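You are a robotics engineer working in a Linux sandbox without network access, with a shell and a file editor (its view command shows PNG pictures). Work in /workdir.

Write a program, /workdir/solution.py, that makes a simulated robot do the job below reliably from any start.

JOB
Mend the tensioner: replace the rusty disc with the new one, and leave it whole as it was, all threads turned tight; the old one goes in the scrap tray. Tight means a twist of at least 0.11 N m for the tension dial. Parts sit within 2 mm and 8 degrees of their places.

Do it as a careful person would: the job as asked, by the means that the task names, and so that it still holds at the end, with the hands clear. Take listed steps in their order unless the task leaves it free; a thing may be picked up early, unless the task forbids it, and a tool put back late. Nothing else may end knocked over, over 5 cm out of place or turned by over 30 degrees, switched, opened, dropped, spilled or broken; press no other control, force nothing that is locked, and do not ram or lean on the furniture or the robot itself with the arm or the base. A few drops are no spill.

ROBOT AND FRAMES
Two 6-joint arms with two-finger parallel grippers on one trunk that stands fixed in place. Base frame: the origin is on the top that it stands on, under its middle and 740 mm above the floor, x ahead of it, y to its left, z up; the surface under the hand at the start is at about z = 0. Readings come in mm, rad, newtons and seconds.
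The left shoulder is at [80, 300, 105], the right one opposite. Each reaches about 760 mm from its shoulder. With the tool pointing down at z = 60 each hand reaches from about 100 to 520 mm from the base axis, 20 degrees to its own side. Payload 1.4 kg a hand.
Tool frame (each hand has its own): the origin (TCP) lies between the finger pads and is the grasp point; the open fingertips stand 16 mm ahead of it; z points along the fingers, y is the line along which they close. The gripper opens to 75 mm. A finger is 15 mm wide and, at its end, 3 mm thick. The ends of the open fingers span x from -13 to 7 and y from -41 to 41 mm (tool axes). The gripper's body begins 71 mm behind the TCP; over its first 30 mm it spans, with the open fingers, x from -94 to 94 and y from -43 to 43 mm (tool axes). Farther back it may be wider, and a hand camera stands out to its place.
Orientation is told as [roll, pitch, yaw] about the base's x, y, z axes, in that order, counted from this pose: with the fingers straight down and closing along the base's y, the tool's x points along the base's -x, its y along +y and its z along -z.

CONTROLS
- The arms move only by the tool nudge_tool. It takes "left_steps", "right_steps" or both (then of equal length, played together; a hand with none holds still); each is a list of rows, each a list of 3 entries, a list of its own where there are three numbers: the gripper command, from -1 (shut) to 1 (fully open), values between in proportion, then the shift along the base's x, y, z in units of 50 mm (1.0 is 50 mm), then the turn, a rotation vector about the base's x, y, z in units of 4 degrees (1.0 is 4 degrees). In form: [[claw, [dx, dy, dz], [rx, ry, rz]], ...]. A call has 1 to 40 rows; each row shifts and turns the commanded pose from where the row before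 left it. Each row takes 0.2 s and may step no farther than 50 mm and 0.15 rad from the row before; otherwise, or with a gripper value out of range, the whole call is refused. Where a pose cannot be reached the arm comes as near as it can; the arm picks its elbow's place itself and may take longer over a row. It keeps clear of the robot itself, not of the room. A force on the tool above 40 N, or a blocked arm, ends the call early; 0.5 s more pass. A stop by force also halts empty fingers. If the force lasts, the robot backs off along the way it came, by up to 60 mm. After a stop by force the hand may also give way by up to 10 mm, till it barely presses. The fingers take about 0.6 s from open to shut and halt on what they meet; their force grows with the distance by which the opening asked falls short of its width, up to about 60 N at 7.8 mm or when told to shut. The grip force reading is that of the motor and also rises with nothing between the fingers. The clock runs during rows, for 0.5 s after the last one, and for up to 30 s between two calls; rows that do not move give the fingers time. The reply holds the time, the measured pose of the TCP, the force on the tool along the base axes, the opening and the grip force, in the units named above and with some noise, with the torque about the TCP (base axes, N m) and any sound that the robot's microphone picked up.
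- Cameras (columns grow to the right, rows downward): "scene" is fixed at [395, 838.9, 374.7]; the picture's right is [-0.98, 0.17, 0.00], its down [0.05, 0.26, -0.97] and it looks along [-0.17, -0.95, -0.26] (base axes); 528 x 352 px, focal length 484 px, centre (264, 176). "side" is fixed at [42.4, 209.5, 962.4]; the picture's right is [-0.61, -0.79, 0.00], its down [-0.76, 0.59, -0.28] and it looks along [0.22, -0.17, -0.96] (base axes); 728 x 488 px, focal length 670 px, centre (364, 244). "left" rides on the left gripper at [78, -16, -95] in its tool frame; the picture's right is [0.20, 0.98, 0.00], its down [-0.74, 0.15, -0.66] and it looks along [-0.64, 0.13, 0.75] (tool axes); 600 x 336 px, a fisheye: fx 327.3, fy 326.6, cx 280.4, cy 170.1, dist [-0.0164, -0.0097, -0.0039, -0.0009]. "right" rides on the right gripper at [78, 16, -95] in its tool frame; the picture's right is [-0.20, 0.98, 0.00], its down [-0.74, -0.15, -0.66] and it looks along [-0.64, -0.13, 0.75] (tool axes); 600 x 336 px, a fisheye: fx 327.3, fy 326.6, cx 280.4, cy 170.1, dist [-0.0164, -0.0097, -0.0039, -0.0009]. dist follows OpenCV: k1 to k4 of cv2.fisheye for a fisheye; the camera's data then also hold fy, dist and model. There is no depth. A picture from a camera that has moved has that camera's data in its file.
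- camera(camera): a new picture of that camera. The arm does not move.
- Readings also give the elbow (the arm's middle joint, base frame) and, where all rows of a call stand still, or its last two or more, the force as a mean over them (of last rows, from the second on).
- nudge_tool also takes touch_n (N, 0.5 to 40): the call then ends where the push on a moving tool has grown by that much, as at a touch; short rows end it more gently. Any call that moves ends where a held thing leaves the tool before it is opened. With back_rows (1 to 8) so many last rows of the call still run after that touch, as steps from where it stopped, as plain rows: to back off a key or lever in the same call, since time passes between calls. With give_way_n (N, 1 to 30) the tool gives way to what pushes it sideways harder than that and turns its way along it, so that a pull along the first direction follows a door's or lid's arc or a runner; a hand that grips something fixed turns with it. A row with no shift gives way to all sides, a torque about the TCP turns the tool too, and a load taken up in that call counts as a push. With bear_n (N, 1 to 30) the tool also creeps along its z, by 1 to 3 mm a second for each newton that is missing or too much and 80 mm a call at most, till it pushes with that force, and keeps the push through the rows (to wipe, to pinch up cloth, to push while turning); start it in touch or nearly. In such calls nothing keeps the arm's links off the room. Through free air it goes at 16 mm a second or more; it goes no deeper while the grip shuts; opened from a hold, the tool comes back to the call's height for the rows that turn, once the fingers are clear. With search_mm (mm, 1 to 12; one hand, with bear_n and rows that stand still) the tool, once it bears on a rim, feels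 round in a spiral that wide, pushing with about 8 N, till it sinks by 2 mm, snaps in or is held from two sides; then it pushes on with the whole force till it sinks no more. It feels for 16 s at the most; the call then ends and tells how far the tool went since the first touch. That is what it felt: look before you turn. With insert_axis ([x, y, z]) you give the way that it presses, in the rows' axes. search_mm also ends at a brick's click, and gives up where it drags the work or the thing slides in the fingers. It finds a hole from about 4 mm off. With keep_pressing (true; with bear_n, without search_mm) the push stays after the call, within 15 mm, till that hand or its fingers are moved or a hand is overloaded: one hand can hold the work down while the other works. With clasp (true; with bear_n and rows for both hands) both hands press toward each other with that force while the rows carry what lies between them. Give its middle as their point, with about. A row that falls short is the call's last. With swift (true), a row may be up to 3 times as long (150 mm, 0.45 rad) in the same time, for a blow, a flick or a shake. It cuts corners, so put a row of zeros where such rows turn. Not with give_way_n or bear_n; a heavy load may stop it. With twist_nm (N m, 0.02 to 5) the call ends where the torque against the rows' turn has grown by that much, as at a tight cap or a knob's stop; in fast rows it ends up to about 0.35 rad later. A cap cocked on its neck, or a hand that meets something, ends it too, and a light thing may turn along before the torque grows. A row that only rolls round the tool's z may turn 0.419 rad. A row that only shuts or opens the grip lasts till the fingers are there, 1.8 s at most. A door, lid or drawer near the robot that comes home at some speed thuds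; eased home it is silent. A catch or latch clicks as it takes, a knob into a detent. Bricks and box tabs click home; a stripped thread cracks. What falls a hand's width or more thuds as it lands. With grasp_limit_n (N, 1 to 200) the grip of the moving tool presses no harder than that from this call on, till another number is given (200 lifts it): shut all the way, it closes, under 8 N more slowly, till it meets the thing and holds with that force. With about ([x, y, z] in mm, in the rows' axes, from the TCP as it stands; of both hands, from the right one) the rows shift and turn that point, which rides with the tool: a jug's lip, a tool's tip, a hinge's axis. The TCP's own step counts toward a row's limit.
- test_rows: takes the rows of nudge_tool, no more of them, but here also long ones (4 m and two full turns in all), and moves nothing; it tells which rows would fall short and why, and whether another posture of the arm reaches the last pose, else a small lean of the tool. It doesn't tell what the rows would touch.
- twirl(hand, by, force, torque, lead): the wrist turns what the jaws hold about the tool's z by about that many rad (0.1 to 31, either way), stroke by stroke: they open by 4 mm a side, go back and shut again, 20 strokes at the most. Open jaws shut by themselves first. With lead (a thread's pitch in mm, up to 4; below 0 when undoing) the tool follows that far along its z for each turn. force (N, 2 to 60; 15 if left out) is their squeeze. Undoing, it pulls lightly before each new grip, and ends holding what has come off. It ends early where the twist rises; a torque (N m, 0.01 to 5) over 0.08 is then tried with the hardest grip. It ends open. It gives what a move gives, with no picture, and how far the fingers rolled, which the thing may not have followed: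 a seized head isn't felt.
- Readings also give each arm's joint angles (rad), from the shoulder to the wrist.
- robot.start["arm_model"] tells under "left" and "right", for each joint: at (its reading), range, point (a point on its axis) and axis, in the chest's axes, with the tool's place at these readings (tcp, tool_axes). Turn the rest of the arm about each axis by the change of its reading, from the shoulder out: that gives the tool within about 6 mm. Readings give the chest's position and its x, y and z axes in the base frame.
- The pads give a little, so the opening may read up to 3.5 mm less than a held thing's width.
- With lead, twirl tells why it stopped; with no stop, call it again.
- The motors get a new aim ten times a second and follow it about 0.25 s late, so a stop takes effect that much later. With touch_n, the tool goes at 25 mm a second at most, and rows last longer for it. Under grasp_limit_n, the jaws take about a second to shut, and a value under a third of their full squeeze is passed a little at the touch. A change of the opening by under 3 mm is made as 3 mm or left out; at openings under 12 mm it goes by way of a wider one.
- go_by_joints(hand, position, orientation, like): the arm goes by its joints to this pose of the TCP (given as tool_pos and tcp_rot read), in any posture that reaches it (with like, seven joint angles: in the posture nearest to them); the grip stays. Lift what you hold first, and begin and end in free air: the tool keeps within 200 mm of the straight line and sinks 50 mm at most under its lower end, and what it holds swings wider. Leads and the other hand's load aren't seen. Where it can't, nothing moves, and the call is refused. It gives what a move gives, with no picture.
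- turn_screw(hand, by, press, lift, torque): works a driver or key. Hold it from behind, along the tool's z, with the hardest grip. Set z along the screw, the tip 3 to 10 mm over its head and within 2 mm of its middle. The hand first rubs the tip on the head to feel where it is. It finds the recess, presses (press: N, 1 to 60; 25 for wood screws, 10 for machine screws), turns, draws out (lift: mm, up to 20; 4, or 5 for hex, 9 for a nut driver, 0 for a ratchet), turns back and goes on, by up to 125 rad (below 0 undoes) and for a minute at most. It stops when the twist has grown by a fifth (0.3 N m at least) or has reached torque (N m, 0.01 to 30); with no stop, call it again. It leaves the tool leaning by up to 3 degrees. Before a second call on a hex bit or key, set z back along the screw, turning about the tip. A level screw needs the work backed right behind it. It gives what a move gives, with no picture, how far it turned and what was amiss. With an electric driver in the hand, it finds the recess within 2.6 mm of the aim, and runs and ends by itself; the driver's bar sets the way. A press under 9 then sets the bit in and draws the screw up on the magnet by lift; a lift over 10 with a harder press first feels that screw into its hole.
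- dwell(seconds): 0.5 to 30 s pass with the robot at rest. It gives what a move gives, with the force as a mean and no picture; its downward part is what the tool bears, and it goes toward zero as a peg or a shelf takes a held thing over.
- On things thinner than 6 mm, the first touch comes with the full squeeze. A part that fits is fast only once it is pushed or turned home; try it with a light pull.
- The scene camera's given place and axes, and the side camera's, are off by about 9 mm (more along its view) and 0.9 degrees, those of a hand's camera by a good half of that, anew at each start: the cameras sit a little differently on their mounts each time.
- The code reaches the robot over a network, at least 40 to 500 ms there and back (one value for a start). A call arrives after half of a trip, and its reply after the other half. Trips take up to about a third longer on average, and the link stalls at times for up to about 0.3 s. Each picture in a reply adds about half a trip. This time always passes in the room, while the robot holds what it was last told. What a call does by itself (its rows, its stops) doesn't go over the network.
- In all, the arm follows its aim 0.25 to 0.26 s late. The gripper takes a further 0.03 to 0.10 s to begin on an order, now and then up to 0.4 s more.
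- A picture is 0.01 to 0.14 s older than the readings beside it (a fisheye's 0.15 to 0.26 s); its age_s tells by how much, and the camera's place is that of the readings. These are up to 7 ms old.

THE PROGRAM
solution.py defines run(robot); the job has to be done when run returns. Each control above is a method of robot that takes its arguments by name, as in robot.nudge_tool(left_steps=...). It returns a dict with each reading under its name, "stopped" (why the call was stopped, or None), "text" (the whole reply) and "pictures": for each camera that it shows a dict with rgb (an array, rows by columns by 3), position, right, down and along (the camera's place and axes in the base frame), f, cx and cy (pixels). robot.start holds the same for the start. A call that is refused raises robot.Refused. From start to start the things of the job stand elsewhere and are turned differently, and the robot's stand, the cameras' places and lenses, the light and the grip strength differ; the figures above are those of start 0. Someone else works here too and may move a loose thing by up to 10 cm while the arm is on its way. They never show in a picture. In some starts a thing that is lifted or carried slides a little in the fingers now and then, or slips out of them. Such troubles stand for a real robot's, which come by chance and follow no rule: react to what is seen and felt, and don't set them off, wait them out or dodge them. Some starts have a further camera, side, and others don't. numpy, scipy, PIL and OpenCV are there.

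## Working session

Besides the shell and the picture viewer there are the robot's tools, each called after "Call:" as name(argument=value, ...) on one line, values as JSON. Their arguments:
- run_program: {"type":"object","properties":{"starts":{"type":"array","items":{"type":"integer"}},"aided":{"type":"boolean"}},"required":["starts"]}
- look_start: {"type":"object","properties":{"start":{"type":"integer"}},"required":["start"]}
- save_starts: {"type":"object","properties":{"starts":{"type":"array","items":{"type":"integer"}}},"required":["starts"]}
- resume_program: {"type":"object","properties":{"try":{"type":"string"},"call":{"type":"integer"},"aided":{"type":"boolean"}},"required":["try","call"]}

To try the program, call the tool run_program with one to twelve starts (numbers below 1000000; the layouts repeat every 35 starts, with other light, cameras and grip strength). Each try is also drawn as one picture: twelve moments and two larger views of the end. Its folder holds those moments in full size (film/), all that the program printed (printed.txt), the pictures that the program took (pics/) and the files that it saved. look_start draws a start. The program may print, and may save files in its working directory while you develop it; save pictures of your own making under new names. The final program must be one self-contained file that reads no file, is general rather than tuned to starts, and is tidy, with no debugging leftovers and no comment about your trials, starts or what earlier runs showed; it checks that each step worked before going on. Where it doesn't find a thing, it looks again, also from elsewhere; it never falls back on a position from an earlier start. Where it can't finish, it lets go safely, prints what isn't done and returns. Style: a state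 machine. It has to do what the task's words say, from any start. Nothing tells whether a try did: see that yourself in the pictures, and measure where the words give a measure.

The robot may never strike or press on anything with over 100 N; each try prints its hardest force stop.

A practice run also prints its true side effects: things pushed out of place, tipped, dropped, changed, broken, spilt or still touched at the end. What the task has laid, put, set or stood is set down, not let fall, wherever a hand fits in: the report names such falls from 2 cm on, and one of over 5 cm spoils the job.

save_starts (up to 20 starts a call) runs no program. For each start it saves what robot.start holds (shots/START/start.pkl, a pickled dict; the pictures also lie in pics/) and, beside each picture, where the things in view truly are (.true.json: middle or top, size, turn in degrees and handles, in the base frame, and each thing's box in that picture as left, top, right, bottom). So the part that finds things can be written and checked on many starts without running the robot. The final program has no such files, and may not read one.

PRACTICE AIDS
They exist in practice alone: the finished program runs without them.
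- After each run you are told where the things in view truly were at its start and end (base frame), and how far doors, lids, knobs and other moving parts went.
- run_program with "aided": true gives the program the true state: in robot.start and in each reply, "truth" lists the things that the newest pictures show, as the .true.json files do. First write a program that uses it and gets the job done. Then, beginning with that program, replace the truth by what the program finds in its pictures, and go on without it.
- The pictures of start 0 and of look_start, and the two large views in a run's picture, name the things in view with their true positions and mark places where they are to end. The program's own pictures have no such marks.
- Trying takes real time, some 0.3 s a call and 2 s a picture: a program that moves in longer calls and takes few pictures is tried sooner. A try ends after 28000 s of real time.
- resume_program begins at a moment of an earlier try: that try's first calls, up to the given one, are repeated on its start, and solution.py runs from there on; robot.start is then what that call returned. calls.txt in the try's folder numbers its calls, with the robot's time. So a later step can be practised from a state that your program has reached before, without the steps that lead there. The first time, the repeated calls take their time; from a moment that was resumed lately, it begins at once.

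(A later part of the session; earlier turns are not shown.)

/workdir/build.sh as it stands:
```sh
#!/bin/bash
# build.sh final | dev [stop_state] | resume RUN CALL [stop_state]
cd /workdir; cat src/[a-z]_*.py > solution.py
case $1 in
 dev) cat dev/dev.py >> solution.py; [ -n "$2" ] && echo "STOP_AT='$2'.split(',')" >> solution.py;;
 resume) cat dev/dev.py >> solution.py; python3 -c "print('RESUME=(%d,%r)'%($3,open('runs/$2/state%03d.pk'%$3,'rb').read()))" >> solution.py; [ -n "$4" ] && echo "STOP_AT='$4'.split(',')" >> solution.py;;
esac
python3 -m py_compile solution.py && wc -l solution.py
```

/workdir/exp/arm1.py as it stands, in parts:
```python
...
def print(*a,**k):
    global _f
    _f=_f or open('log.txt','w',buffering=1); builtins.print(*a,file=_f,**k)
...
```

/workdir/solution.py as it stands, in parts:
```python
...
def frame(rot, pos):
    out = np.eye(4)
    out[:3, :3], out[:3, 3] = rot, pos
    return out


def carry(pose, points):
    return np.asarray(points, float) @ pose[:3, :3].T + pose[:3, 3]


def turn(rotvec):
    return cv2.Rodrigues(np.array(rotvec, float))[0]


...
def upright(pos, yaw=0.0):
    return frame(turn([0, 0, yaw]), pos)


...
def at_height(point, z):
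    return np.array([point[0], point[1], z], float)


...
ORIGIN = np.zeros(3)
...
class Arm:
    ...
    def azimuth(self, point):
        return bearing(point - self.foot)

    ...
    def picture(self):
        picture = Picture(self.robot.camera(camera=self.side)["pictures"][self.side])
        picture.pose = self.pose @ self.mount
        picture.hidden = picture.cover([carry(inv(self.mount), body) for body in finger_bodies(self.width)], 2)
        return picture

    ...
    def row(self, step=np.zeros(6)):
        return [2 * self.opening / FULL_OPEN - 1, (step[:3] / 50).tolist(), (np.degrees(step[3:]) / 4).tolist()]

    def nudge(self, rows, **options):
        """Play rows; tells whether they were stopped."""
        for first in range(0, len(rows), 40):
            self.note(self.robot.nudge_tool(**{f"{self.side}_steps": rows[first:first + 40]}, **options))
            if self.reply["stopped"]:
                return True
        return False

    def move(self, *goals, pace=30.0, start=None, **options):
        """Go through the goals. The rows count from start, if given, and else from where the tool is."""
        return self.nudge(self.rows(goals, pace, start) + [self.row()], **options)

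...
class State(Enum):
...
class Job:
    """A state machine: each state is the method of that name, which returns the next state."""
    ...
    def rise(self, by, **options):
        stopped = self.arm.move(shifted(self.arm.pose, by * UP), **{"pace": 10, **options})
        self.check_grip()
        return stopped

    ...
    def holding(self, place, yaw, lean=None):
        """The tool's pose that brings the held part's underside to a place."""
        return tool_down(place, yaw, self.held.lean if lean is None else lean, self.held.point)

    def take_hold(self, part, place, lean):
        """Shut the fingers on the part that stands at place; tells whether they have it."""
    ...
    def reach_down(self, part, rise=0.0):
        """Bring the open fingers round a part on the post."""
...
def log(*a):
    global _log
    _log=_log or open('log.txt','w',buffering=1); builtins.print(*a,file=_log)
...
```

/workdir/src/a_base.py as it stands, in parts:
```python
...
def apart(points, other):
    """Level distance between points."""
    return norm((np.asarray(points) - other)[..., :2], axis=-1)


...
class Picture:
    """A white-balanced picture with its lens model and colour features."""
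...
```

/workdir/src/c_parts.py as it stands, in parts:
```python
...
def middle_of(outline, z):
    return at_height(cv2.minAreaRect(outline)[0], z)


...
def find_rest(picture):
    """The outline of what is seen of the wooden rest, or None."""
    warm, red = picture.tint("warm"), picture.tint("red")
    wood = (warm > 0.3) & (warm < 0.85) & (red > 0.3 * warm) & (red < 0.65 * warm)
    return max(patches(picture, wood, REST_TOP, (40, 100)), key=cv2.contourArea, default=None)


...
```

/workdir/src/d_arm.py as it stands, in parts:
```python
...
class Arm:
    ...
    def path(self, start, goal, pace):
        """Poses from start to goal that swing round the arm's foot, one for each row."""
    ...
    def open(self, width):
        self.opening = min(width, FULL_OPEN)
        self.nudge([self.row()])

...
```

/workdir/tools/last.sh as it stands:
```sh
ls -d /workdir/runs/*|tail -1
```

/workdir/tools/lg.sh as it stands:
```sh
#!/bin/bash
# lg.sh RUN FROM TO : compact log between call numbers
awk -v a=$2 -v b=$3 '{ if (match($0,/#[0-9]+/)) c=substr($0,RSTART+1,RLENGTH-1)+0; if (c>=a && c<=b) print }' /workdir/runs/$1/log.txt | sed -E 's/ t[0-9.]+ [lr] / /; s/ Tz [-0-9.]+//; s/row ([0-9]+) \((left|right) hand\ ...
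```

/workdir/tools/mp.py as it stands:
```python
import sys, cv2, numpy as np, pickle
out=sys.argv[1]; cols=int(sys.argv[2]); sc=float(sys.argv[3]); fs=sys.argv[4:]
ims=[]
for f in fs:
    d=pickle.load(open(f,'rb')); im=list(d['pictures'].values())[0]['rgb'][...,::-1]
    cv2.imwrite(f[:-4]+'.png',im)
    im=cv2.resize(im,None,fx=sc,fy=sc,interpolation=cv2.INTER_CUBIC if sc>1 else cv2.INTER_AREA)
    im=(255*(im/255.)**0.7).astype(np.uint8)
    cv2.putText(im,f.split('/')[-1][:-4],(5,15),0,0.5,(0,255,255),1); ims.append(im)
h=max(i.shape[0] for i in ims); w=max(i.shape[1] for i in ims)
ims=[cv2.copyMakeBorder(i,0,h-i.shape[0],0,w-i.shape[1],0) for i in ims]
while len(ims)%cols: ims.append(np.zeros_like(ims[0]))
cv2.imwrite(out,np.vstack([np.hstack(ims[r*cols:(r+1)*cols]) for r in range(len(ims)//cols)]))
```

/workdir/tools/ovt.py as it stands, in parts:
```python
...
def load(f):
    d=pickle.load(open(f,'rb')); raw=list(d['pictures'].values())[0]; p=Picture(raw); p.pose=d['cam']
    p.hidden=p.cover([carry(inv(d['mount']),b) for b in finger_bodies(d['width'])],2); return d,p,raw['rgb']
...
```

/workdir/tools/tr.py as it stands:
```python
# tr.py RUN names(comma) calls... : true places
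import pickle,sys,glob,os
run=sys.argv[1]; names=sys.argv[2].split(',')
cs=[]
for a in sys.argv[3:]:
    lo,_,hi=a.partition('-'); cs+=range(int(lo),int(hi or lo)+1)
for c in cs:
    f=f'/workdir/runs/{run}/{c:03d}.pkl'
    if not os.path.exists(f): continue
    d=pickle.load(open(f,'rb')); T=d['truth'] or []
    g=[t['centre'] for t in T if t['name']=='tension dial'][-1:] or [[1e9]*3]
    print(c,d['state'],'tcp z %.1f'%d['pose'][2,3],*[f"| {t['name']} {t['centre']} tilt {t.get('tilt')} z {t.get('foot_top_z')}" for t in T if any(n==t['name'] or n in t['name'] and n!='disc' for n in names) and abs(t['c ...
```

```bash
cd /workdir && cat > tools/inhand.py <<'E'
import pickle,sys,glob,numpy as np
N={'upper disc':'disc'}
for run in sys.argv[1:]:
    last=None; line=''
    for f in sorted(glob.glob(f'/workdir/runs/{run}/*.pkl')):
        d=pickle.load(open(f,'rb'))
        if not d['held'] or not d['truth']: continue
        n=d['held'][0]; c=[t for t in d['truth'] if t['name']==N.get(n,n)]
        if not c: continue
        t=min(c,key=lambda t:np.linalg.norm(np.array(t['centre'])-d['pose'][:3,3]+[0,0,13]))
        key=(n,d['state'] in('PUT_ON',))
        if key!=last: line+=f'\n{run[4:]} {n}:'; last=key
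        line+=f" {f[-7:-4]}:{d['pose'][2,3]-t['centre'][2]+t['size'][2]/2-d['held'][1][2]:+.1f}/{min(t['tilt'],180-t['tilt'])}"
    print(line)
E
python3 tools/inhand.py 016_start9 016_start12 016_start7 016_start34
```

```text
start9 tension dial: 078:-0.3/0 081:-0.1/0
start9 spring collar: 101:-0.0/0 105:+0.1/0
start9 tension spring: 118:-0.0/0 122:-0.7/0
start9 release collar: 137:-0.0/0 141:+0.8/1
start9 upper disc: 158:+0.0/1 162:+1.2/1
start9 rusty disc: 179:+0.0/0 183:+1.2/3 186:+2.1/1
start9 new disc: 204:-0.7/1 206:+0.6/0 208:+0.1/0 210:-0.6/0
start9 upper disc: 223:+0.4/1 225:+0.5/0 227:+1.1/0 229:+1.3/0 231:+1.0/0 233:+0.6/1
start9 release collar: 246:+0.6/1 248:+1.7/1 250:+0.7/0
start9 tension spring: 263:-0.7/1 265:-0.9/1 267:-0.6/0 269:-1.0/0
start9 spring collar: 286:+2.8/0 288:+2.1/1 290:+3.1/1 292:+2.9/1 294:+2.7/1 296:+2.9/1 298:+2.9/0 300:+2.7/0 302:+3.0/0 304:+2.5/0 323:+0.3/10 325:+0.4/9 327:-0.3/9 329:+0.3/9 331:+0.2/9 333:-0.6/9 335:-0.7/9 337:-0.1/9 339:-0.6/9
start9 tension dial: 352:-0.9/0 354:+0.2/0 356:-0.2/0

start12 tension dial: 080:-0.5/1 083:+1.3/0
start12 spring collar: 100:-1.0/0 104:+3.9/0
start12 tension spring: 121:-0.0/0 125:+0.9/1
start12 release collar: 138:+0.0/0 142:-0.7/1
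start12 upper disc: 155:-0.0/0 159:+0.8/2 162:+1.4/1

start7 tension dial: 085:+0.1/0 088:-0.7/1
start7 spring collar: 105:-0.0/1 109:+0.8/1
start7 tension spring: 124:+0.0/0 128:-1.3/0
start7 release collar: 143:+0.0/0 147:+0.5/1
start7 upper disc: 167:+0.0/2 171:+1.0/2
start7 rusty disc: 190:-1.0/0 194:+3.4/1 197:+3.7/1

start34 tension dial: 078:-0.5/0 081:+0.4/0
start34 spring collar: 098:+0.0/1 102:+1.5/1
start34 tension spring: 122:+0.0/0 126:-0.5/0
start34 release collar: 145:-0.0/0 149:+0.4/1
start34 upper disc: 162:+0.0/0 166:+1.4/0
start34 rusty disc: 183:+0.0/0 187:+0.4/10 190:+1.5/2
```

```bash
cd /workdir && tools/lg.sh 016_start34 184 216 | cut -c1-330; python3 tools/mp.py tmp/o.png 4 0.65 $(ls runs/016_start34/{19[5-9],20?,21[0-5]}.pkl 2>/dev/null) runs/016_start34/0{02,06,09,12,15}.pkl
```

```text
 #184 n12 [283.2 225.5 134.2] tilt [0.2 -0. ] F [0.3, -0.5, 0.9] w 30.1 
== SCRAP at call 184 rusty disc
 #186 n11 [269.7 22.9 152.7] tilt [5.8 -8.6] F [-0.8, 0.4, 0.0] w 30.1 
 #187 look held 43/0.96 pt [0.92 0. 20.32] dz -0.01 tilt [1.1 0.6]
 stance [298.91 -49.68 4.99] [-80. 0.]
 #189 n14 [300.7 -55.3 85.8] tilt [0.7 -1.4] F [-0.5, 0.4, -1.3] w 30.1 
 #190 look held 42/0.95 pt [0.69 -0.11 20.32] dz 0.01 tilt [0.6 0.4]
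 #191 n6 [298.3 -51.3 36.5] tilt [0.1 -0. ] F [0.3, -0.2, -0.4] w 30.1 
 #192 n13 [299.2 -52. 26.1] tilt [0.2 -0.4] F [-0.2, -0.6, -0.4] w 30.1 tn=3.0 STOP9 
 #193 n1 [298.6 -51.2 26.7] tilt [0. -0.] F [-0.6, 0.9, 0.3] w 46.2 
 #194 n5 [298.2 -50.7 59.2] tilt [-0.1 0.4] F [0.4, -0.2, -0.5] w 46.2 
 stands [299.65 -51.61 5.76]
== SEARCH at call 194 new disc
 #196 n15 [129.7 218.8 151.4] tilt [2.2 -3.1] F [-0.2, -0.1, 0.4] w 75.0 
 #197 look
 find new disc [166.43 282.43 7.95] 22 -> None (10, 0.26)
 find new disc [140.95 173.88 1.2 ] 150 -> None (16, 0.29)
 #199 n11 [300.2 265.5 151.3] tilt [-0.2 0.2] F [-0.6, -0.2, -1.0] w 75.0 
 #200 look
 find new disc [334.32 244.47 -0.42] 150 -> None (10, 0.22)
 #202 n8 [288.3 387.8 148.2] tilt [-0.3 -0.1] F [0.1, 0.4, 0.1] w 75.0 
 #203 look
 find new disc [327.39 382.85 -1.23] 150 -> None (0, 0.0)
 #205 n12 [255.3 157.4 150.3] tilt [0.2 -0.1] F [-1.0, 1.3, -0.7] w 75.0 
 #206 look
 find new disc [274.06 119.72 0.95] 150 -> None (7, 0.12)
 #208 n8 [162.2 76.5 149.3] tilt [0.1 -0.4] F [0.0, -1.3, 0.0] w 75.0 
 #209 look
 find new disc [161.36 39.13 1.18] 150 -> None (25, 0.45)
 #211 n9 [301.2 48.2 153.3] tilt [6.5 -7.5] F [-0.6, -0.2, 0.3] w 75.0 
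 #212 look
 find new disc [337.09 -15.44 0.91] 150 -> None (26, 0.46)
 #214 n8 [202.7 -23.2 148.7] tilt [4.1 -9.5] F [0.0, 1.3, -0.6] w 75.0 
 #215 look
 find new disc [212.09 -91.36 1.05] 150 -> None (8, 0.14)
== LET_GO at call 215 
== RETREAT at call 215 
 #216 n1 [202.7 -23.2 148.7] tilt [4.1 -9.5] F [-0.3, 0.2, -1.1] w 75.0 
```

View /workdir/tmp/o.png

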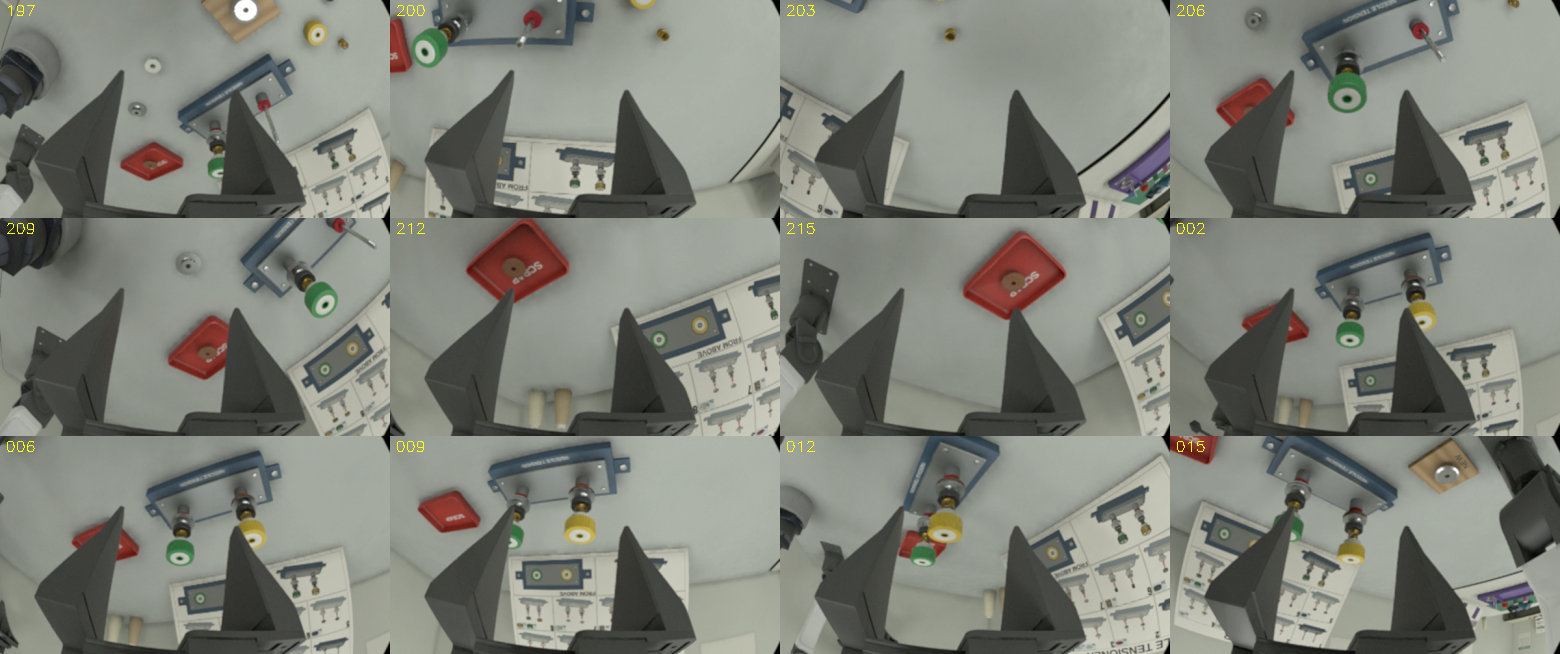

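```bash
cd /workdir && cat > tmp/t2.py <<'E'
import json,glob,os,numpy as np
for s in sorted(map(int,os.listdir('shots'))):
    T={}
    for f in glob.glob(f'shots/{s}/**/*.true.json',recursive=True):
        j=json.load(open(f)); j=j if isinstance(j,list) else j.get('things',j)
        for t in j: T.setdefault(t['name'],t)
    g=lambda n:np.array((T[n].get('centre') or T[n].get('top'))[:2]) if n in T else np.array([np.nan]*2)
    p=g('rusty disc'); foot=np.array([80,300*np.sign(p[1])]) if p[1]==p[1] else p
    n=g('new disc')
    print(s,p,T.get('rusty disc',{}).get('yaw'),'new',n,'r %.0f az %.0f'%(np.linalg.norm(n-foot),np.degrees(np.arctan2(*(n-foot)[::-1]))),'d %.0f'%np.linalg.norm(n-p),'tray r %.0f'%np.linalg.norm(g('scrap tray')-foot),'leaf',g('leaflet'))
E
python3 tmp/t2.py; python3 -c "
import pickle; s=pickle.load(open('shots/0/start.pkl','rb')); print(s['arm_model']['left'])"
```

```text
0 [nan nan] None new [nan nan] r nan az nan d nan tray r nan leaf [nan nan]
1 [nan nan] None new [nan nan] r nan az nan d nan tray r nan leaf [nan nan]
2 [nan nan] None new [nan nan] r nan az nan d nan tray r nan leaf [nan nan]
3 [nan nan] None new [nan nan] r nan az nan d nan tray r nan leaf [nan nan]
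4 [nan nan] None new [nan nan] r nan az nan d nan tray r nan leaf [nan nan]
5 [nan nan] None new [nan nan] r nan az nan d nan tray r nan leaf [nan nan]
6 [nan nan] None new [nan nan] r nan az nan d nan tray r nan leaf [nan nan]
7 [309. 132.] -135.0 new [427. 123.] r 390 az -27 d 118 tray r 385 leaf [nan nan]
8 [nan nan] None new [nan nan] r nan az nan d nan tray r nan leaf [nan nan]
9 [309. 132.] -135.0 new [269. 223.] r 204 az -22 d 99 tray r 385 leaf [nan nan]
10 [nan nan] None new [nan nan] r nan az nan d nan tray r nan leaf [nan nan]
11 [nan nan] None new [nan nan] r nan az nan d nan tray r nan leaf [nan nan]
12 [275. 162.] -90.0 new [258. 353.] r 186 az 17 d 192 tray r 468 leaf [545.  82.]
13 [309. 132.] -135.0 new [355. 283.] r 276 az -4 d 158 tray r 385 leaf [nan nan]
14 [nan nan] None new [nan nan] r nan az nan d nan tray r nan leaf [nan nan]
15 [nan nan] None new [nan nan] r nan az nan d nan tray r nan leaf [nan nan]
16 [nan nan] None new [nan nan] r nan az nan d nan tray r nan leaf [nan nan]
17 [nan nan] None new [nan nan] r nan az nan d nan tray r nan leaf [nan nan]
18 [nan nan] None new [nan nan] r nan az nan d nan tray r nan leaf [nan nan]
19 [nan nan] None new [nan nan] r nan az nan d nan tray r nan leaf [nan nan]
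20 [nan nan] None new [nan nan] r nan az nan d nan tray r nan leaf [nan nan]
21 [ 292. -115.] -45.0 new [191.  21.] r 340 az 71 d 169 tray r 426 leaf [nan nan]
22 [275. 212.] -90.0 new [303. 336.] r 226 az 9 d 127 tray r 425 leaf [nan nan]
23 [309. 132.] -135.0 new [427. 261.] r 349 az -6 d 175 tray r 385 leaf [513.  28.]
24 [275. 162.] -90.0 new [251. 302.] r 171 az 1 d 142 tray r 468 leaf [nan nan]
25 [275. 162.] -90.0 new [290. 315.] r 211 az 4 d 154 tray r 468 leaf [nan nan]
26 [309. 132.] -135.0 new [310. 316.] r 231 az 4 d 184 tray r 385 leaf [nan nan]
27 [nan nan] None new [nan nan] r nan az nan d nan tray r nan leaf [nan nan]
28 [nan nan] None new [nan nan] r nan az nan d nan tray r nan leaf [nan nan]
29 [nan nan] None new [nan nan] r nan az nan d nan tray r nan leaf [nan nan]
30 [nan nan] None new [nan nan] r nan az nan d nan tray r nan leaf [nan nan]
31 [nan nan] None new [nan nan] r nan az nan d nan tray r nan leaf [nan nan]
32 [309. 132.] -135.0 new [401. 237.] r 327 az -11 d 140 tray r 385 leaf [457. -17.]
33 [nan nan] None new [nan nan] r nan az nan d nan tray r nan leaf [nan nan]
34 [275. 212.] -90.0 new [157. 263.] r 85 az -26 d 129 tray r 425 leaf [nan nan]
{'at': [0.00733, 0.44995, 0.00017, 1.29835, 1.41249, 1.56626, 0.00628], 'range': [[-2.58309, 3.01942], [-1.53589, 2.05949], [0.0, 0.0], [0.03491, 3.05433], [-1.53589, 1.53589], [0.03491, 3.10669], [-2.05949, 2.05949]], 'point': [[60.0, 300.0, -40.9], [80.0, 299.8, 0.0], [80.0, 299.8, 0.0], [194.8, 299.0, 237.8], [446.5, 297.2, 253.6], [484.6, 296.9, 178.8], [444.4, 297.0, 144.3]], 'axis': [[0.0, 0.0, -1.0], [0.0073, 1.0, 0.0], [0.0, 0.0, 0.0], [0.0073, 1.0, 0.0], [0.0073, 1.0, 0.0], [0.9998, -0.0073, -0.0191], [0.0192, 0.0043, 0.9998]], 'slides': [False, False, False, False, False, False, False], 'tcp':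 [397.9, 296.5, 14.2], 'tool_axes': [[-0.9998, 0.0011, 0.0192], [0.001, 1.0, -0.0043], [-0.0192, -0.0043, -0.9998]]}
```

```bash
cd /workdir && cat > tmp/t3.py <<'E'
import sys; sys.path.insert(0,'tools')
from ovt import *
import os
for s in sorted(map(int,os.listdir('shots'))):
    st=pickle.load(open(f'shots/{s}/start.pkl','rb')); out=f'{s:2d}'
    for c in ('side','scene','left','right'):
        if c not in st['pictures']: continue
        p=Picture(st['pictures'][c]); r=find_rest(p)
        if r is not None:
            m=middle_of(r,0); out+=f' | {c} {m[:2].round()} {np.round(cv2.minAreaRect(r)[1])} rL {apart(m,[60,300,0]):.0f} rR {apart(m,[60,-300,0]):.0f}'
    print(out[:150])
E
python3 tmp/t3.py
```

```text
 0 | side [438. 160.] [71. 69.] rL 403 rR 595 | scene [420. 125.] [72. 84.] rL 401 rR 557 | left [444. 159.] [71. 71.] rL 409 rR 598
 1 | side [364. 240.] [69. 73.] rL 310 rR 620 | scene [344. 258.] [69. 77.] rL 287 rR 626
 2 | side [268. 258.] [71. 73.] rL 212 rR 596 | scene [273. 257.] [75. 71.] rL 217 rR 596
 3 | side [406. 256.] [74. 70.] rL 349 rR 655 | scene [429. 243.] [77. 79.] rL 373 rR 657 | left [407. 248.] [68. 70.] rL 351 rR 648
 4 | side [180. 225.] [70. 68.] rL 142 rR 538
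 5 | scene [356. 341.] [77. 42.] rL 299 rR 706 | left [365. 334.] [47. 73.] rL 307 rR 704
 6 | side [223. -23.] [70. 73.] rL 362 rR 321 | scene [216. -34.] [78. 73.] rL 369 rR 308
 7 | side [423. 113.] [74. 70.] rL 409 rR 550 | scene [447. 149.] [45. 61.] rL 415 rR 592 | left [433. 121.] [72. 79.] rL 414 rR 563
 8 | side [259. 355.] [73. 73.] rL 207 rR 685 | scene [270. 341.] [72. 68.] rL 214 rR 675 | left [273. 354.] [65. 71.] rL 219 rR 688
 9 | scene [267. 248.] [75. 75.] rL 213 rR 586
10 | side [349. 314.] [73. 73.] rL 289 rR 679 | scene [365. 325.] [69. 74.] rL 306 rR 696 | left [363. 319.] [71. 71.] rL 304 rR 689
11 | side [ 240. -107.] [69. 71.] rL 445 rR 264 | scene [ 269. -109.] [69. 78.] rL 460 rR 283
12 | side [259. 338.] [66. 69.] rL 202 rR 669 | scene [229. 352.] [68. 75.] rL 177 rR 674
13 | side [353. 284.] [68. 72.] rL 293 rR 654 | scene [375. 303.] [78. 74.] rL 315 rR 680 | left [364. 296.] [51. 69.] rL 304 rR 669
14 | side [208. 285.] [74. 69.] rL 148 rR 603 | scene [205. 284.] [73. 75.] rL 146 rR 602
15 | side [196. 396.] [78. 73.] rL 166 rR 709 | scene [185. 400.] [70. 80.] rL 160 rR 711
16 | side [439. 256.] [72. 70.] rL 381 rR 673 | scene [446. 272.] [74. 76.] rL 387 rR 690 | left [446. 259.] [72. 73.] rL 388 rR 679
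17 | scene [156. 393.] [71. 76.] rL 134 rR 700
18 | side [251. 256.] [73. 74.] rL 196 rR 588 | scene [278. 261.] [75. 71.] rL 222 rR 602
19 | scene [323. 256.] [70. 78.] rL 267 rR 615
20 | side [307. 287.] [72. 70.] rL 247 rR 637 | scene [316. 284.] [72. 70.] rL 256 rR 638
21 | side [188.  31.] [70. 73.] rL 298 rR 355 | scene [180.  34.] [77. 54.] rL 292 rR 355
22 | side [295. 325.] [74. 73.] rL 236 rR 668 | scene [313. 329.] [69. 80.] rL 254 rR 678
23 | side [426. 257.] [74. 69.] rL 368 rR 666 | scene [439. 270.] [75. 70.] rL 380 rR 684 | left [435. 261.] [76. 73.] rL 377 rR 675
24 | side [239. 301.] [74. 73.] rL 179 rR 627 | scene [253. 306.] [71. 69.] rL 193 rR 636
25 | side [284. 306.] [73. 69.] rL 224 rR 646 | scene [300. 291.] [76. 76.] rL 240 rR 638
26 | side [311. 314.] [73. 73.] rL 251 rR 663 | scene [297. 312.] [78. 78.] rL 238 rR 656
27 | side [321. 292.] [43. 71.] rL 261 rR 647 | scene [305. 275.] [75. 70.] rL 246 rR 625
28 | side [331. 273.] [75. 60.] rL 273 rR 634 | scene [314. 271.] [72. 76.] rL 256 rR 625
29 | side [369. 329.] [43. 72.] rL 310 rR 700 | scene [352. 323.] [73. 58.] rL 293 rR 688 | left [371. 319.] [54. 67.] rL 311 rR 693
30 | side [400. 188.] [75. 70.] rL 358 rR 595 | scene [389. 189.] [73. 77.] rL 348 rR 590 | left [400. 184.] [71. 73.] rL 359 rR 592
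31 | side [328. 317.] [72. 71.] rL 269 rR 673 | scene [319. 309.] [71. 78.] rL 259 rR 662
32 | scene [403. 235.] [72. 73.] rL 349 rR 636 | left [407. 237.] [69. 72.] rL 353 rR 639
33 | side [367. 249.] [71. 73.] rL 311 rR 629 | scene [327. 243.] [70. 75.] rL 273 rR 605 | left [388. 251.] [68. 70.] rL 332 rR 642
34 | side [172. 274.] [72. 75.] rL 115 rR 585 | scene [157. 266.] [72. 75.] rL 103 rR 574
```

```bash
cd /workdir && cat > exp/cling1.py <<'E'

def _tr(s,tag):
    s.arm.picture(); c=s.robot.last_cam
    log('TRUTH',tag,c['time'],[(t['name'],t['foot_top_z']) for t in c['truth'] if t['name'] in('disc','rusty disc','felt washer') and t['centre'][1]>120])
def take_off(s):
    s._state='TAKE_OFF'
    part=s.stack[-1]; s.reach_down(part); s.take_hold(part,at_height(s.post,part.seat),s.lean); s.stack.pop(); _tr(s,'held')
    s.rise(18,pace=3); _tr(s,'up')
    for i in range(14):
        s.robot.dwell(seconds=1.0 if i<10 else 8); _tr(s,'wait')
    s.rise(-18,pace=2,touch_n=3); _tr(s,'down')
    s.rise(18,pace=3); _tr(s,'up')
    for i in range(3):
        s.robot.dwell(seconds=1.0); _tr(s,'wait')
    return State.DONE
Job.take_off=take_off
E
./build.sh resume 016_start12 147; cat exp/cling1.py >> solution.py
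```

```text
1456 solution.py
```

Call:
resume_program(try="016_start12", call=147, aided=true)

```text
start 12: the program crashed; ended at 273 s after 8 calls; force stops 0; side effects: tension upper0 is still touched; picture: runs/017_start12/film.png
truly, at the start (base frame, mm): new disc middle [258.0, 353.0, 13.0], turned -91.0 degrees; disc middle [275.0, 162.0, 61.0], turned -90.0 degrees; release collar middle [275.0, 162.0, 70.0], turned -90.0 degrees; tension spring middle [275.0, 162.0, 82.0], turned -90.0 degrees; spring collar middle [275.0, 162.0, 94.0], turned -90.0 degrees; felt washer middle [275.0, 78.0, 44.0], turned -90.0 degrees; disc middle [275.0, 78.0, 51.0], turned -90.0 degrees; disc middle [275.0, 78.0, 61.0], turned -90.0 degrees; release collar middle [275.0, 78.0, 70.0], turned -90.0 degrees; tension spring middle [275.0, 78.0, 82.0], turned -90.0 degrees; spring collar middle [275.0, 78.0, 94.0], turned -90.0 degrees; tension dial middle [275.0, 162.0, 106.0], turned -90.0 degrees; tension dial middle [275.0, 78.0, 106.0], turned -90.0 degrees; rusty disc middle [275.0, 162.0, 51.0], turned -90.0 degrees; scrap tray top [305.0, -110.0, 4.0], turned -90.0 degrees; leaflet middle [545.0, 82.0, 133.0], turned -74.0 degrees
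truly, at the end (base frame, mm): new disc middle [258.0, 353.0, 13.0], turned -91.0 degrees; disc middle [275.0, 162.0, 61.0], turned -90.0 degrees; release collar middle [269.0, 434.0, 4.0], turned -25.0 degrees; tension spring middle [187.0, 409.0, 8.0], turned -17.0 degrees; spring collar middle [193.0, -13.0, 4.0], turned -123.0 degrees; felt washer middle [275.0, 78.0, 44.0], turned -90.0 degrees; disc middle [275.0, 78.0, 51.0], turned -90.0 degrees; disc middle [275.0, 78.0, 61.0], turned -90.0 degrees; release collar middle [275.0, 78.0, 70.0], turned -90.0 degrees; tension spring middle [275.0, 78.0, 82.0], turned -90.0 degrees; spring collar middle [275.0, 78.0, 94.0], turned -90.0 degrees; tension dial middle [154.0, 141.0, 8.0], turned -43.0 degrees; tension dial middle [275.0, 78.0, 106.0], turned -90.0 degrees; rusty disc middle [275.0, 162.0, 51.0], turned -90.0 degrees; scrap tray top [305.0, -110.0, 4.0], turned -90.0 degrees; spares rest middle [258.0, 353.0, 8.0], turned -91.0 degrees
Traceback (most recent call last):
  File "solution.py", line 1450, in run
    try: j.run()
         ~~~~~^^
  File "solution.py", line 837, in run
    state = getattr(self, state.name.lower())()
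  File "solution.py", line 1463, in take_off
    part=s.stack[-1]; s.reach_down(part); s.take_hold(part,at_height(s.post,part.seat),s.lean); s.stack.pop(); _tr(s,'held')
                                                                                                               ~~~^^^^^^^^^^
  File "solution.py", line 1460, in _tr
    log('TRUTH',tag,c['time'],[(t['name'],t['foot_top_z']) for t in c['truth'] if t['name'] in('disc','rusty disc','felt washer') and t['centre'][1]>120])
                    ~^^^^^^^^
KeyError: 'time'
```

```bash
cd /workdir && grep TRUTH $(sh tools/last.sh)/log.txt
```

```text
    log('TRUTH',tag,c['time'],[(t['name'],t['foot_top_z']) for t in c['truth'] if t['name'] in('disc','rusty disc','felt washer') and t['centre'][1]>120])
```

```bash
cd /workdir && sed -i "s/c\['time'\]/s.arm.reply['time']/; s/s.robot.dwell(seconds=\([^)]*\))/s.arm.note(s.robot.dwell(seconds=\1))/" exp/cling1.py && ./build.sh resume 016_start12 147; cat exp/cling1.py >> solution.py
```

```text
1456 solution.py
```

Call:
resume_program(try="016_start12", call=147, aided=true)

```text
start 12: the program ran to its end; ended at 341 s after 49 calls; force stops 0; side effects: tension upper0 is still touched; picture: runs/018_start12/film.png
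truly, at the start (base frame, mm): new disc middle [258.0, 353.0, 13.0], turned -91.0 degrees; disc middle [275.0, 162.0, 61.0], turned -90.0 degrees; release collar middle [275.0, 162.0, 70.0], turned -90.0 degrees; tension spring middle [275.0, 162.0, 82.0], turned -90.0 degrees; spring collar middle [275.0, 162.0, 94.0], turned -90.0 degrees; felt washer middle [275.0, 78.0, 44.0], turned -90.0 degrees; disc middle [275.0, 78.0, 51.0], turned -90.0 degrees; disc middle [275.0, 78.0, 61.0], turned -90.0 degrees; release collar middle [275.0, 78.0, 70.0], turned -90.0 degrees; tension spring middle [275.0, 78.0, 82.0], turned -90.0 degrees; spring collar middle [275.0, 78.0, 94.0], turned -90.0 degrees; tension dial middle [275.0, 162.0, 106.0], turned -90.0 degrees; tension dial middle [275.0, 78.0, 106.0], turned -90.0 degrees; rusty disc middle [275.0, 162.0, 51.0], turned -90.0 degrees; scrap tray top [305.0, -110.0, 4.0], turned -90.0 degrees; leaflet middle [545.0, 82.0, 133.0], turned -74.0 degrees
truly, at the end (base frame, mm): new disc middle [258.0, 353.0, 13.0], turned -91.0 degrees; disc middle [275.0, 162.0, 75.0], turned -90.0 degrees; release collar middle [269.0, 434.0, 4.0], turned -25.0 degrees; tension spring middle [187.0, 409.0, 8.0], turned -17.0 degrees; spring collar middle [193.0, -13.0, 4.0], turned -123.0 degrees; felt washer middle [275.0, 78.0, 44.0], turned -90.0 degrees; disc middle [275.0, 78.0, 51.0], turned -90.0 degrees; disc middle [275.0, 78.0, 61.0], turned -90.0 degrees; release collar middle [275.0, 78.0, 70.0], turned -90.0 degrees; tension spring middle [275.0, 78.0, 82.0], turned -90.0 degrees; spring collar middle [275.0, 78.0, 94.0], turned -90.0 degrees; tension dial middle [154.0, 141.0, 8.0], turned -43.0 degrees;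 tension dial middle [275.0, 78.0, 106.0], turned -90.0 degrees; rusty disc middle [275.0, 162.0, 65.0], turned -90.0 degrees; scrap tray top [305.0, -110.0, 4.0], turned -90.0 degrees; spares rest middle [258.0, 353.0, 8.0], turned -91.0 degrees
Not done: the rusty disc is not in the scrap tray; the stack is not built up with the new disc; the dial has not been turned tight.
```

```bash
cd /workdir && grep TRUTH $(sh tools/last.sh)/log.txt
```

```text
TRUTH held 273.2 [('disc', [56.0, 66.0]), ('rusty disc', [46.0, 56.0])]
TRUTH up 275.9 [('disc', [70.0, 80.0]), ('rusty disc', [60.0, 70.0])]
TRUTH wait 277.7 [('disc', [70.0, 80.0]), ('rusty disc', [60.0, 70.0])]
TRUTH wait 279.6 [('disc', [70.0, 80.0]), ('rusty disc', [60.0, 70.0])]
TRUTH wait 281.4 [('disc', [70.0, 80.0]), ('rusty disc', [60.0, 70.0])]
TRUTH wait 283.3 [('disc', [70.0, 80.0]), ('rusty disc', [60.0, 70.0])]
TRUTH wait 285.1 [('disc', [70.0, 80.0]), ('rusty disc', [60.0, 70.0])]
TRUTH wait 286.9 [('disc', [70.0, 80.0]), ('rusty disc', [60.0, 70.0])]
TRUTH wait 288.8 [('disc', [70.0, 80.0]), ('rusty disc', [60.0, 70.0])]
TRUTH wait 290.6 [('disc', [70.0, 80.0]), ('rusty disc', [60.0, 70.0])]
TRUTH wait 292.4 [('disc', [70.0, 80.0]), ('rusty disc', [60.0, 70.0])]
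TRUTH wait 294.2 [('disc', [70.0, 80.0]), ('rusty disc', [60.0, 70.0])]
TRUTH wait 303.1 [('disc', [70.0, 81.0]), ('rusty disc', [60.0, 71.0])]
TRUTH wait 311.9 [('disc', [71.0, 81.0]), ('rusty disc', [61.0, 71.0])]
TRUTH wait 320.8 [('disc', [71.0, 81.0]), ('rusty disc', [61.0, 71.0])]
TRUTH wait 329.6 [('disc', [71.0, 81.0]), ('rusty disc', [61.0, 71.0])]
TRUTH down 332.6 [('disc', [56.0, 66.0]), ('rusty disc', [46.0, 56.0])]
TRUTH up 335.1 [('disc', [70.0, 80.0]), ('rusty disc', [60.0, 70.0])]
TRUTH wait 336.9 [('disc', [70.0, 80.0]), ('rusty disc', [60.0, 70.0])]
TRUTH wait 338.7 [('disc', [70.0, 80.0]), ('rusty disc', [60.0, 70.0])]
TRUTH wait 340.6 [('disc', [70.0, 80.0]), ('rusty disc', [60.0, 70.0])]
```

```bash
cd /workdir && python3 tools/tr.py 016_start12 disc,rusty,felt 149-170; python3 tools/tr.py 018_start12 disc,rusty,felt 155-160 190-200;  python3 tools/mp.py tmp/o.png 2 1.3 runs/018_start12/{155,157}.pkl; grep -c . runs/018_start12/log.txt; grep END runs/018_start12/log.txt | cut -c1-100
```

```text
149 TAKE_OFF tcp z 143.7 | disc [275.0, 162.0, 61.0] tilt 0 z [56.0, 66.0] | rusty disc [275.0, 162.0, 51.0] tilt 180 z [46.0, 56.0]
151 TAKE_OFF tcp z 82.6 | disc [275.0, 162.0, 61.0] tilt 0 z [56.0, 66.0] | rusty disc [275.0, 162.0, 51.0] tilt 180 z [46.0, 56.0]
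153 TAKE_OFF tcp z 77.2 | disc [275.0, 162.0, 61.0] tilt 0 z [56.0, 66.0] | rusty disc [275.0, 162.0, 51.0] tilt 180 z [46.0, 56.0]
155 TAKE_OFF tcp z 75.9 | disc [275.0, 162.0, 61.0] tilt 0 z [56.0, 66.0] | rusty disc [275.0, 162.0, 51.0] tilt 180 z [46.0, 56.0]
159 PARK tcp z 94.6 | disc [224.0, 473.0, 79.0] tilt 2 z [74.0, 85.0] | rusty disc [225.0, 473.0, 69.0] tilt 178 z [64.0, 75.0]
162 PARK tcp z 87.3 | disc [144.0, 443.0, 71.0] tilt 1 z [66.0, 77.0] | rusty disc [196.0, 485.0, 8.0] tilt 156 z [-5.0, 21.0]
167 PARK tcp z 54.9 | felt washer [186.0, 492.0, 2.0] tilt 0 z [0.0, 4.0] | disc [140.0, 443.0, 5.0] tilt 0 z [0.0, 10.0] | rusty disc [196.0, 485.0, 8.0] tilt 156 z [-5.0, 21.0]
169 TAKE_OFF tcp z 143.9 | disc [140.0, 443.0, 5.0] tilt 0 z [0.0, 10.0] | rusty disc [196.0, 485.0, 8.0] tilt 156 z [-5.0, 21.0]
155 TAKE_OFF tcp z 76.5 | disc [275.0, 162.0, 61.0] tilt 0 z [56.0, 66.0] | rusty disc [275.0, 162.0, 51.0] tilt 180 z [46.0, 56.0]
157 TAKE_OFF tcp z 90.6 | disc [275.0, 162.0, 75.0] tilt 0 z [70.0, 80.0] | rusty disc [275.0, 162.0, 65.0] tilt 180 z [60.0, 70.0]
159 TAKE_OFF tcp z 90.7 | disc [275.0, 162.0, 75.0] tilt 0 z [70.0, 80.0] | rusty disc [275.0, 162.0, 65.0] tilt 180 z [60.0, 70.0]
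191 TAKE_OFF tcp z 90.7 | disc [275.0, 162.0, 75.0] tilt 0 z [70.0, 80.0] | rusty disc [275.0, 162.0, 65.0] tilt 180 z [60.0, 70.0]
193 TAKE_OFF tcp z 90.8 | disc [275.0, 162.0, 75.0] tilt 0 z [70.0, 80.0] | rusty disc [275.0, 162.0, 65.0] tilt 180 z [60.0, 70.0]
195 TAKE_OFF tcp z 90.8 | disc [275.0, 162.0, 75.0] tilt 0 z [70.0, 80.0] | rusty disc [275.0, 162.0, 65.0] tilt 180 z [60.0, 70.0]
33
END left [('new disc', None), ('disc', None), ('release collar', None), ('tension spring', None), ('
```

View /workdir/tmp/o.png

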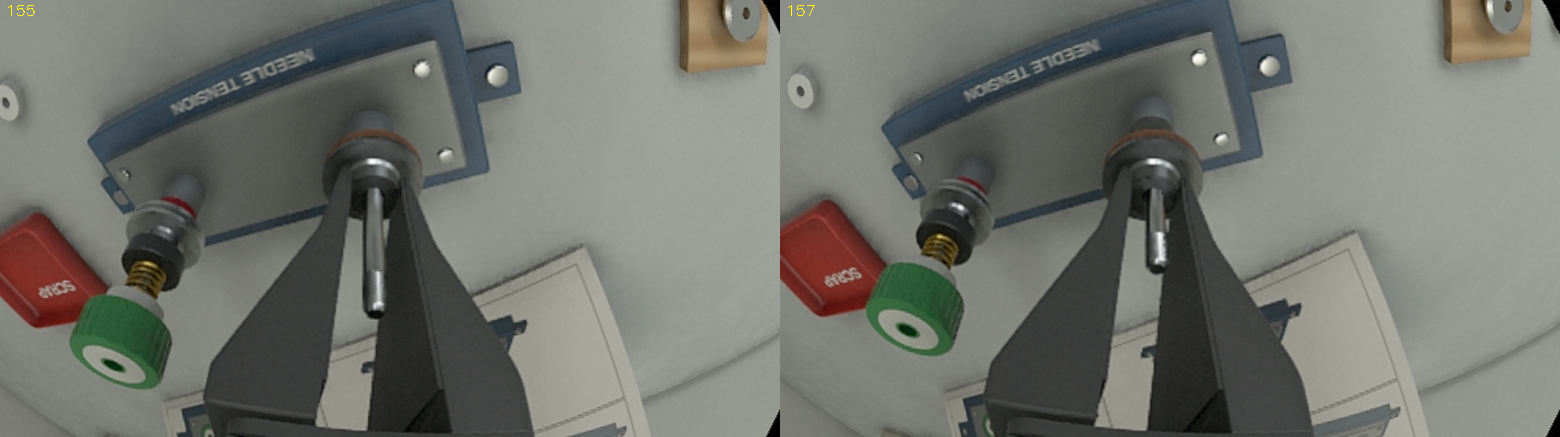

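```bash
cd /workdir && cat > exp/cling2.py <<'E'

def _tr(s,tag):
    s.arm.picture(); c=s.robot.last_cam
    log('TRUTH',_calls[0],tag,s.arm.reply['time'],s.arm.reply['stopped'],s.arm.reply.get('heard'),[(t['name'],t['foot_top_z'],t['tilt'],t['yaw']) for t in c['truth'] if t['name'] in('disc','rusty disc','felt washer') and t['centre'][1]>120])
    r=[t for t in c['truth'] if t['name']=='rusty disc']
    if r and r[0]['centre'][2]<53 and tag not in('held','again'):
        s.rise(-20,pace=2,touch_n=3); s.rise(14,pace=3); _tr(s,'again')
def take_off(s):
    s._state='TAKE_OFF'; a=s.arm
    part=s.stack[-1]; s.reach_down(part); s.take_hold(part,at_height(s.post,part.seat),s.lean); s.stack.pop(); _tr(s,'held')
    s.rise(14,pace=3); _tr(s,'up')
    R=lambda *v:a.row(np.array(v,float))
    Z=R(0,0,0,0,0,0)
    a.nudge([R(0,0,0,0,0,.14)]*2+[R(0,0,0,0,0,-.14)]*4+[R(0,0,0,0,0,.14)]*2+[Z]); _tr(s,'roll')
    a.nudge([R(0,0,8,0,0,0),R(0,0,-8,0,0,0)]*4+[Z]); _tr(s,'shake8')
    a.nudge([R(3,0,0,0,0,0),Z,R(-6,0,0,0,0,0),Z,R(3,3,0,0,0,0),Z,R(0,-6,0,0,0,0),Z,R(0,3,0,0,0,0),Z]); _tr(s,'side3')
    a.nudge([R(0,0,20,0,0,0),R(0,0,-20,0,0,0)]*4+[Z]); _tr(s,'shake20')
    a.nudge([R(0,0,0,0,0,.41),R(0,0,0,0,0,-.41)]*4+[Z],swift=True); _tr(s,'swiftroll')
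    a.nudge([R(0,0,25,0,0,0),Z,R(0,0,-25,0,0,0),Z]*3,swift=True); _tr(s,'swift25')
    for ang in (.07,.14):
      for ax in (0,1):
        P=a.pose; c=carry(P,s.held.point); axis=P[:3,ax]
        g=[upright(c)@frame(turn(axis*k*ang),ORIGIN)@upright(-c)@P for k in(1,-1,0)]
        a.move(*g,pace=8); _tr(s,f'tilt {ax} {ang}')
    return State.DONE
Job.take_off=take_off
E
./build.sh resume 016_start12 147; cat exp/cling2.py >> solution.py
```

```text
1456 solution.py
```

Call:
resume_program(try="016_start12", call=147, aided=true)

```text
start 12: the program ran to its end; ended at 353 s after 58 calls; force stops 0; side effects: tension upper0 is still touched; picture: runs/019_start12/film.png
truly, at the start (base frame, mm): new disc middle [258.0, 353.0, 13.0], turned -91.0 degrees; disc middle [275.0, 162.0, 61.0], turned -90.0 degrees; release collar middle [275.0, 162.0, 70.0], turned -90.0 degrees; tension spring middle [275.0, 162.0, 82.0], turned -90.0 degrees; spring collar middle [275.0, 162.0, 94.0], turned -90.0 degrees; felt washer middle [275.0, 78.0, 44.0], turned -90.0 degrees; disc middle [275.0, 78.0, 51.0], turned -90.0 degrees; disc middle [275.0, 78.0, 61.0], turned -90.0 degrees; release collar middle [275.0, 78.0, 70.0], turned -90.0 degrees; tension spring middle [275.0, 78.0, 82.0], turned -90.0 degrees; spring collar middle [275.0, 78.0, 94.0], turned -90.0 degrees; tension dial middle [275.0, 162.0, 106.0], turned -90.0 degrees; tension dial middle [275.0, 78.0, 106.0], turned -90.0 degrees; rusty disc middle [275.0, 162.0, 51.0], turned -90.0 degrees; scrap tray top [305.0, -110.0, 4.0], turned -90.0 degrees; leaflet middle [545.0, 82.0, 133.0], turned -74.0 degrees
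truly, at the end (base frame, mm): felt washer middle [275.0, 162.0, 44.0], turned -87.0 degrees; new disc middle [258.0, 353.0, 13.0], turned -91.0 degrees; disc middle [275.0, 162.0, 74.0], turned -89.0 degrees; release collar middle [269.0, 434.0, 4.0], turned -25.0 degrees; tension spring middle [187.0, 409.0, 8.0], turned -17.0 degrees; spring collar middle [193.0, -13.0, 4.0], turned -123.0 degrees; felt washer middle [275.0, 78.0, 44.0], turned -90.0 degrees; disc middle [275.0, 78.0, 51.0], turned -90.0 degrees; disc middle [275.0, 78.0, 61.0], turned -90.0 degrees; release collar middle [275.0, 78.0, 70.0], turned -90.0 degrees; tension spring middle [275.0, 78.0, 82.0], turned -90.0 degrees; spring collar middle [275.0, 78.0, 94.0], turned -90.0 degrees; tension dial middle [154.0, 141.0, 8.0], turned -43.0 degrees; tension dial middle [275.0, 78.0, 106.0], turned -90.0 degrees; rusty disc middle [275.0, 162.0, 64.0], turned -89.0 degrees; scrap tray top [305.0, -110.0, 4.0], turned -90.0 degrees
Not done: the rusty disc is not in the scrap tray; the stack is not built up with the new disc; the dial has not been turned tight.
```

```bash
cd /workdir && grep TRUTH $(sh tools/last.sh)/log.txt
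```

```text
TRUTH 155 held 273.2 None None [('disc', [56.0, 66.0], 0, -90.0), ('rusty disc', [46.0, 56.0], 180, -90.0)]
TRUTH 157 up 275.5 None None [('disc', [65.0, 75.0], 0, -90.0), ('rusty disc', [55.0, 65.0], 180, -90.0)]
TRUTH 159 roll 278.1 None None [('disc', [68.0, 78.0], 0, -90.0), ('rusty disc', [46.0, 56.0], 180, -88.0)]
TRUTH 162 again 282.9 None None [('disc', [67.0, 77.0], 0, -90.0), ('rusty disc', [46.0, 56.0], 180, -88.0)]
TRUTH 164 shake8 285.6 None None [('disc', [70.0, 80.0], 0, -90.0), ('rusty disc', [46.0, 56.0], 180, -88.0)]
TRUTH 167 again 290.5 None None [('disc', [68.0, 78.0], 1, -90.0), ('rusty disc', [46.0, 56.0], 180, -87.0)]
TRUTH 169 side3 293.3 None None [('disc', [68.0, 78.0], 1, -90.0), ('rusty disc', [46.0, 56.0], 180, -87.0)]
TRUTH 172 again 298.3 None None [('disc', [67.0, 77.0], 0, -90.0), ('rusty disc', [46.0, 56.0], 180, -87.0)]
TRUTH 174 shake20 300.9 None None [('disc', [72.0, 82.0], 0, -90.0), ('rusty disc', [46.0, 56.0], 180, -87.0)]
TRUTH 177 again 305.8 None None [('disc', [68.0, 78.0], 0, -90.0), ('rusty disc', [46.0, 56.0], 180, -87.0)]
TRUTH 179 swiftroll 308.5 None None [('disc', [70.0, 80.0], 0, -89.0), ('rusty disc', [46.0, 56.0], 180, -87.0)]
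TRUTH 182 again 313.5 None None [('disc', [67.0, 77.0], 0, -89.0), ('rusty disc', [46.0, 56.0], 180, -87.0)]
TRUTH 184 swift25 316.8 None None [('disc', [71.0, 82.0], 1, -90.0), ('rusty disc', [46.0, 56.0], 180, -87.0)]
TRUTH 187 again 321.7 None None [('disc', [67.0, 77.0], 0, -90.0), ('rusty disc', [46.0, 56.0], 180, -87.0)]
TRUTH 189 tilt 0 0.07 324.9 None None [('disc', [68.0, 79.0], 1, -90.0), ('rusty disc', [46.0, 56.0], 180, -87.0)]
TRUTH 192 again 329.9 None None [('disc', [68.0, 78.0], 0, -90.0), ('rusty disc', [46.0, 56.0], 180, -88.0)]
TRUTH 194 tilt 1 0.07 333.1 None None [('disc', [68.0, 79.0], 0, -90.0), ('rusty disc', [46.0, 56.0], 180, -88.0)]
TRUTH 197 again 337.9 None None [('disc', [67.0, 77.0], 0, -90.0), ('rusty disc', [46.0, 56.0], 180, -89.0)]
TRUTH 199 tilt 0 0.14 342.7 None None [('disc', [69.0, 79.0], 0, -90.0), ('rusty disc', [46.0, 56.0], 180, -89.0)]
TRUTH 202 again 347.7 None None [('disc', [66.0, 77.0], 0, -90.0), ('rusty disc', [57.0, 67.0], 180, -90.0)]
TRUTH 204 tilt 1 0.14 352.6 None None [('felt washer', [42.0, 46.0], 0, -87.0), ('disc', [68.0, 80.0], 3, -89.0), ('rusty disc', [58.0, 70.0], 178, -89.0)]
```

```bash
cd /workdir && cat > exp/cling3.py <<'E'

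def _tr(s,tag):
    s.arm.picture(); c=s.robot.last_cam
    T=[t for t in c['truth'] if t['name'] in('disc','rusty disc','felt washer') and t['centre'][1]>120]
    log('TRUTH',_calls[0],tag,s.arm.reply['time'],s.arm.reply.get('heard'),[(t['name'][0],t['foot_top_z'][0],t['yaw']) for t in T])
    r=[t for t in T if t['name']=='rusty disc']
    return not(r and r[0]['centre'][2]<53)
def take_off(s):
    s._state='TAKE_OFF'; a=s.arm
    part=s.stack[-1]; s.reach_down(part); s.take_hold(part,at_height(s.post,part.seat),s.lean); s.stack.pop(); _tr(s,'held')
    R=lambda *v:a.row(np.array(v,float))
    Z=R(0,0,0,0,0,0)
    M=dict(roll=[R(0,0,0,0,0,.14)]*2+[R(0,0,0,0,0,-.14)]*4+[R(0,0,0,0,0,.14)]*2+[Z],
      slowroll=[R(0,0,0,0,0,.03)]*8+[R(0,0,0,0,0,-.03)]*8+[Z],
      shake8=[R(0,0,8,0,0,0),R(0,0,-8,0,0,0)]*4+[Z],
      side3=[R(3,0,0,0,0,0),Z,R(-6,0,0,0,0,0),Z,R(3,3,0,0,0,0),Z,R(0,-6,0,0,0,0),Z,R(0,3,0,0,0,0),Z])
    a.nudge(M['roll']); _tr(s,'roll seated')
    for order in (['shake8','side3','slowroll','roll'],['slowroll','roll'],['roll'],['side3','roll'],['roll'],['roll']):
        a.move(s.holding(at_height(s.post,74),a.azimuth(s.post)),pace=3)
        if _tr(s,'up'):
            for m in order+['roll']*2:
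                a.nudge(M[m])
                if not _tr(s,m): break
        a.move(s.holding(at_height(s.post,46),a.azimuth(s.post)),pace=2,touch_n=5)
        a.nudge([R(0,0,-2,0,0,0)]*2+[Z]*15); log('TRUTH pressed',a.reply['left_wrist_force'])
    return State.DONE
Job.take_off=take_off
E
./build.sh resume 016_start12 147; cat exp/cling3.py >> solution.py
```

```text
1456 solution.py
```

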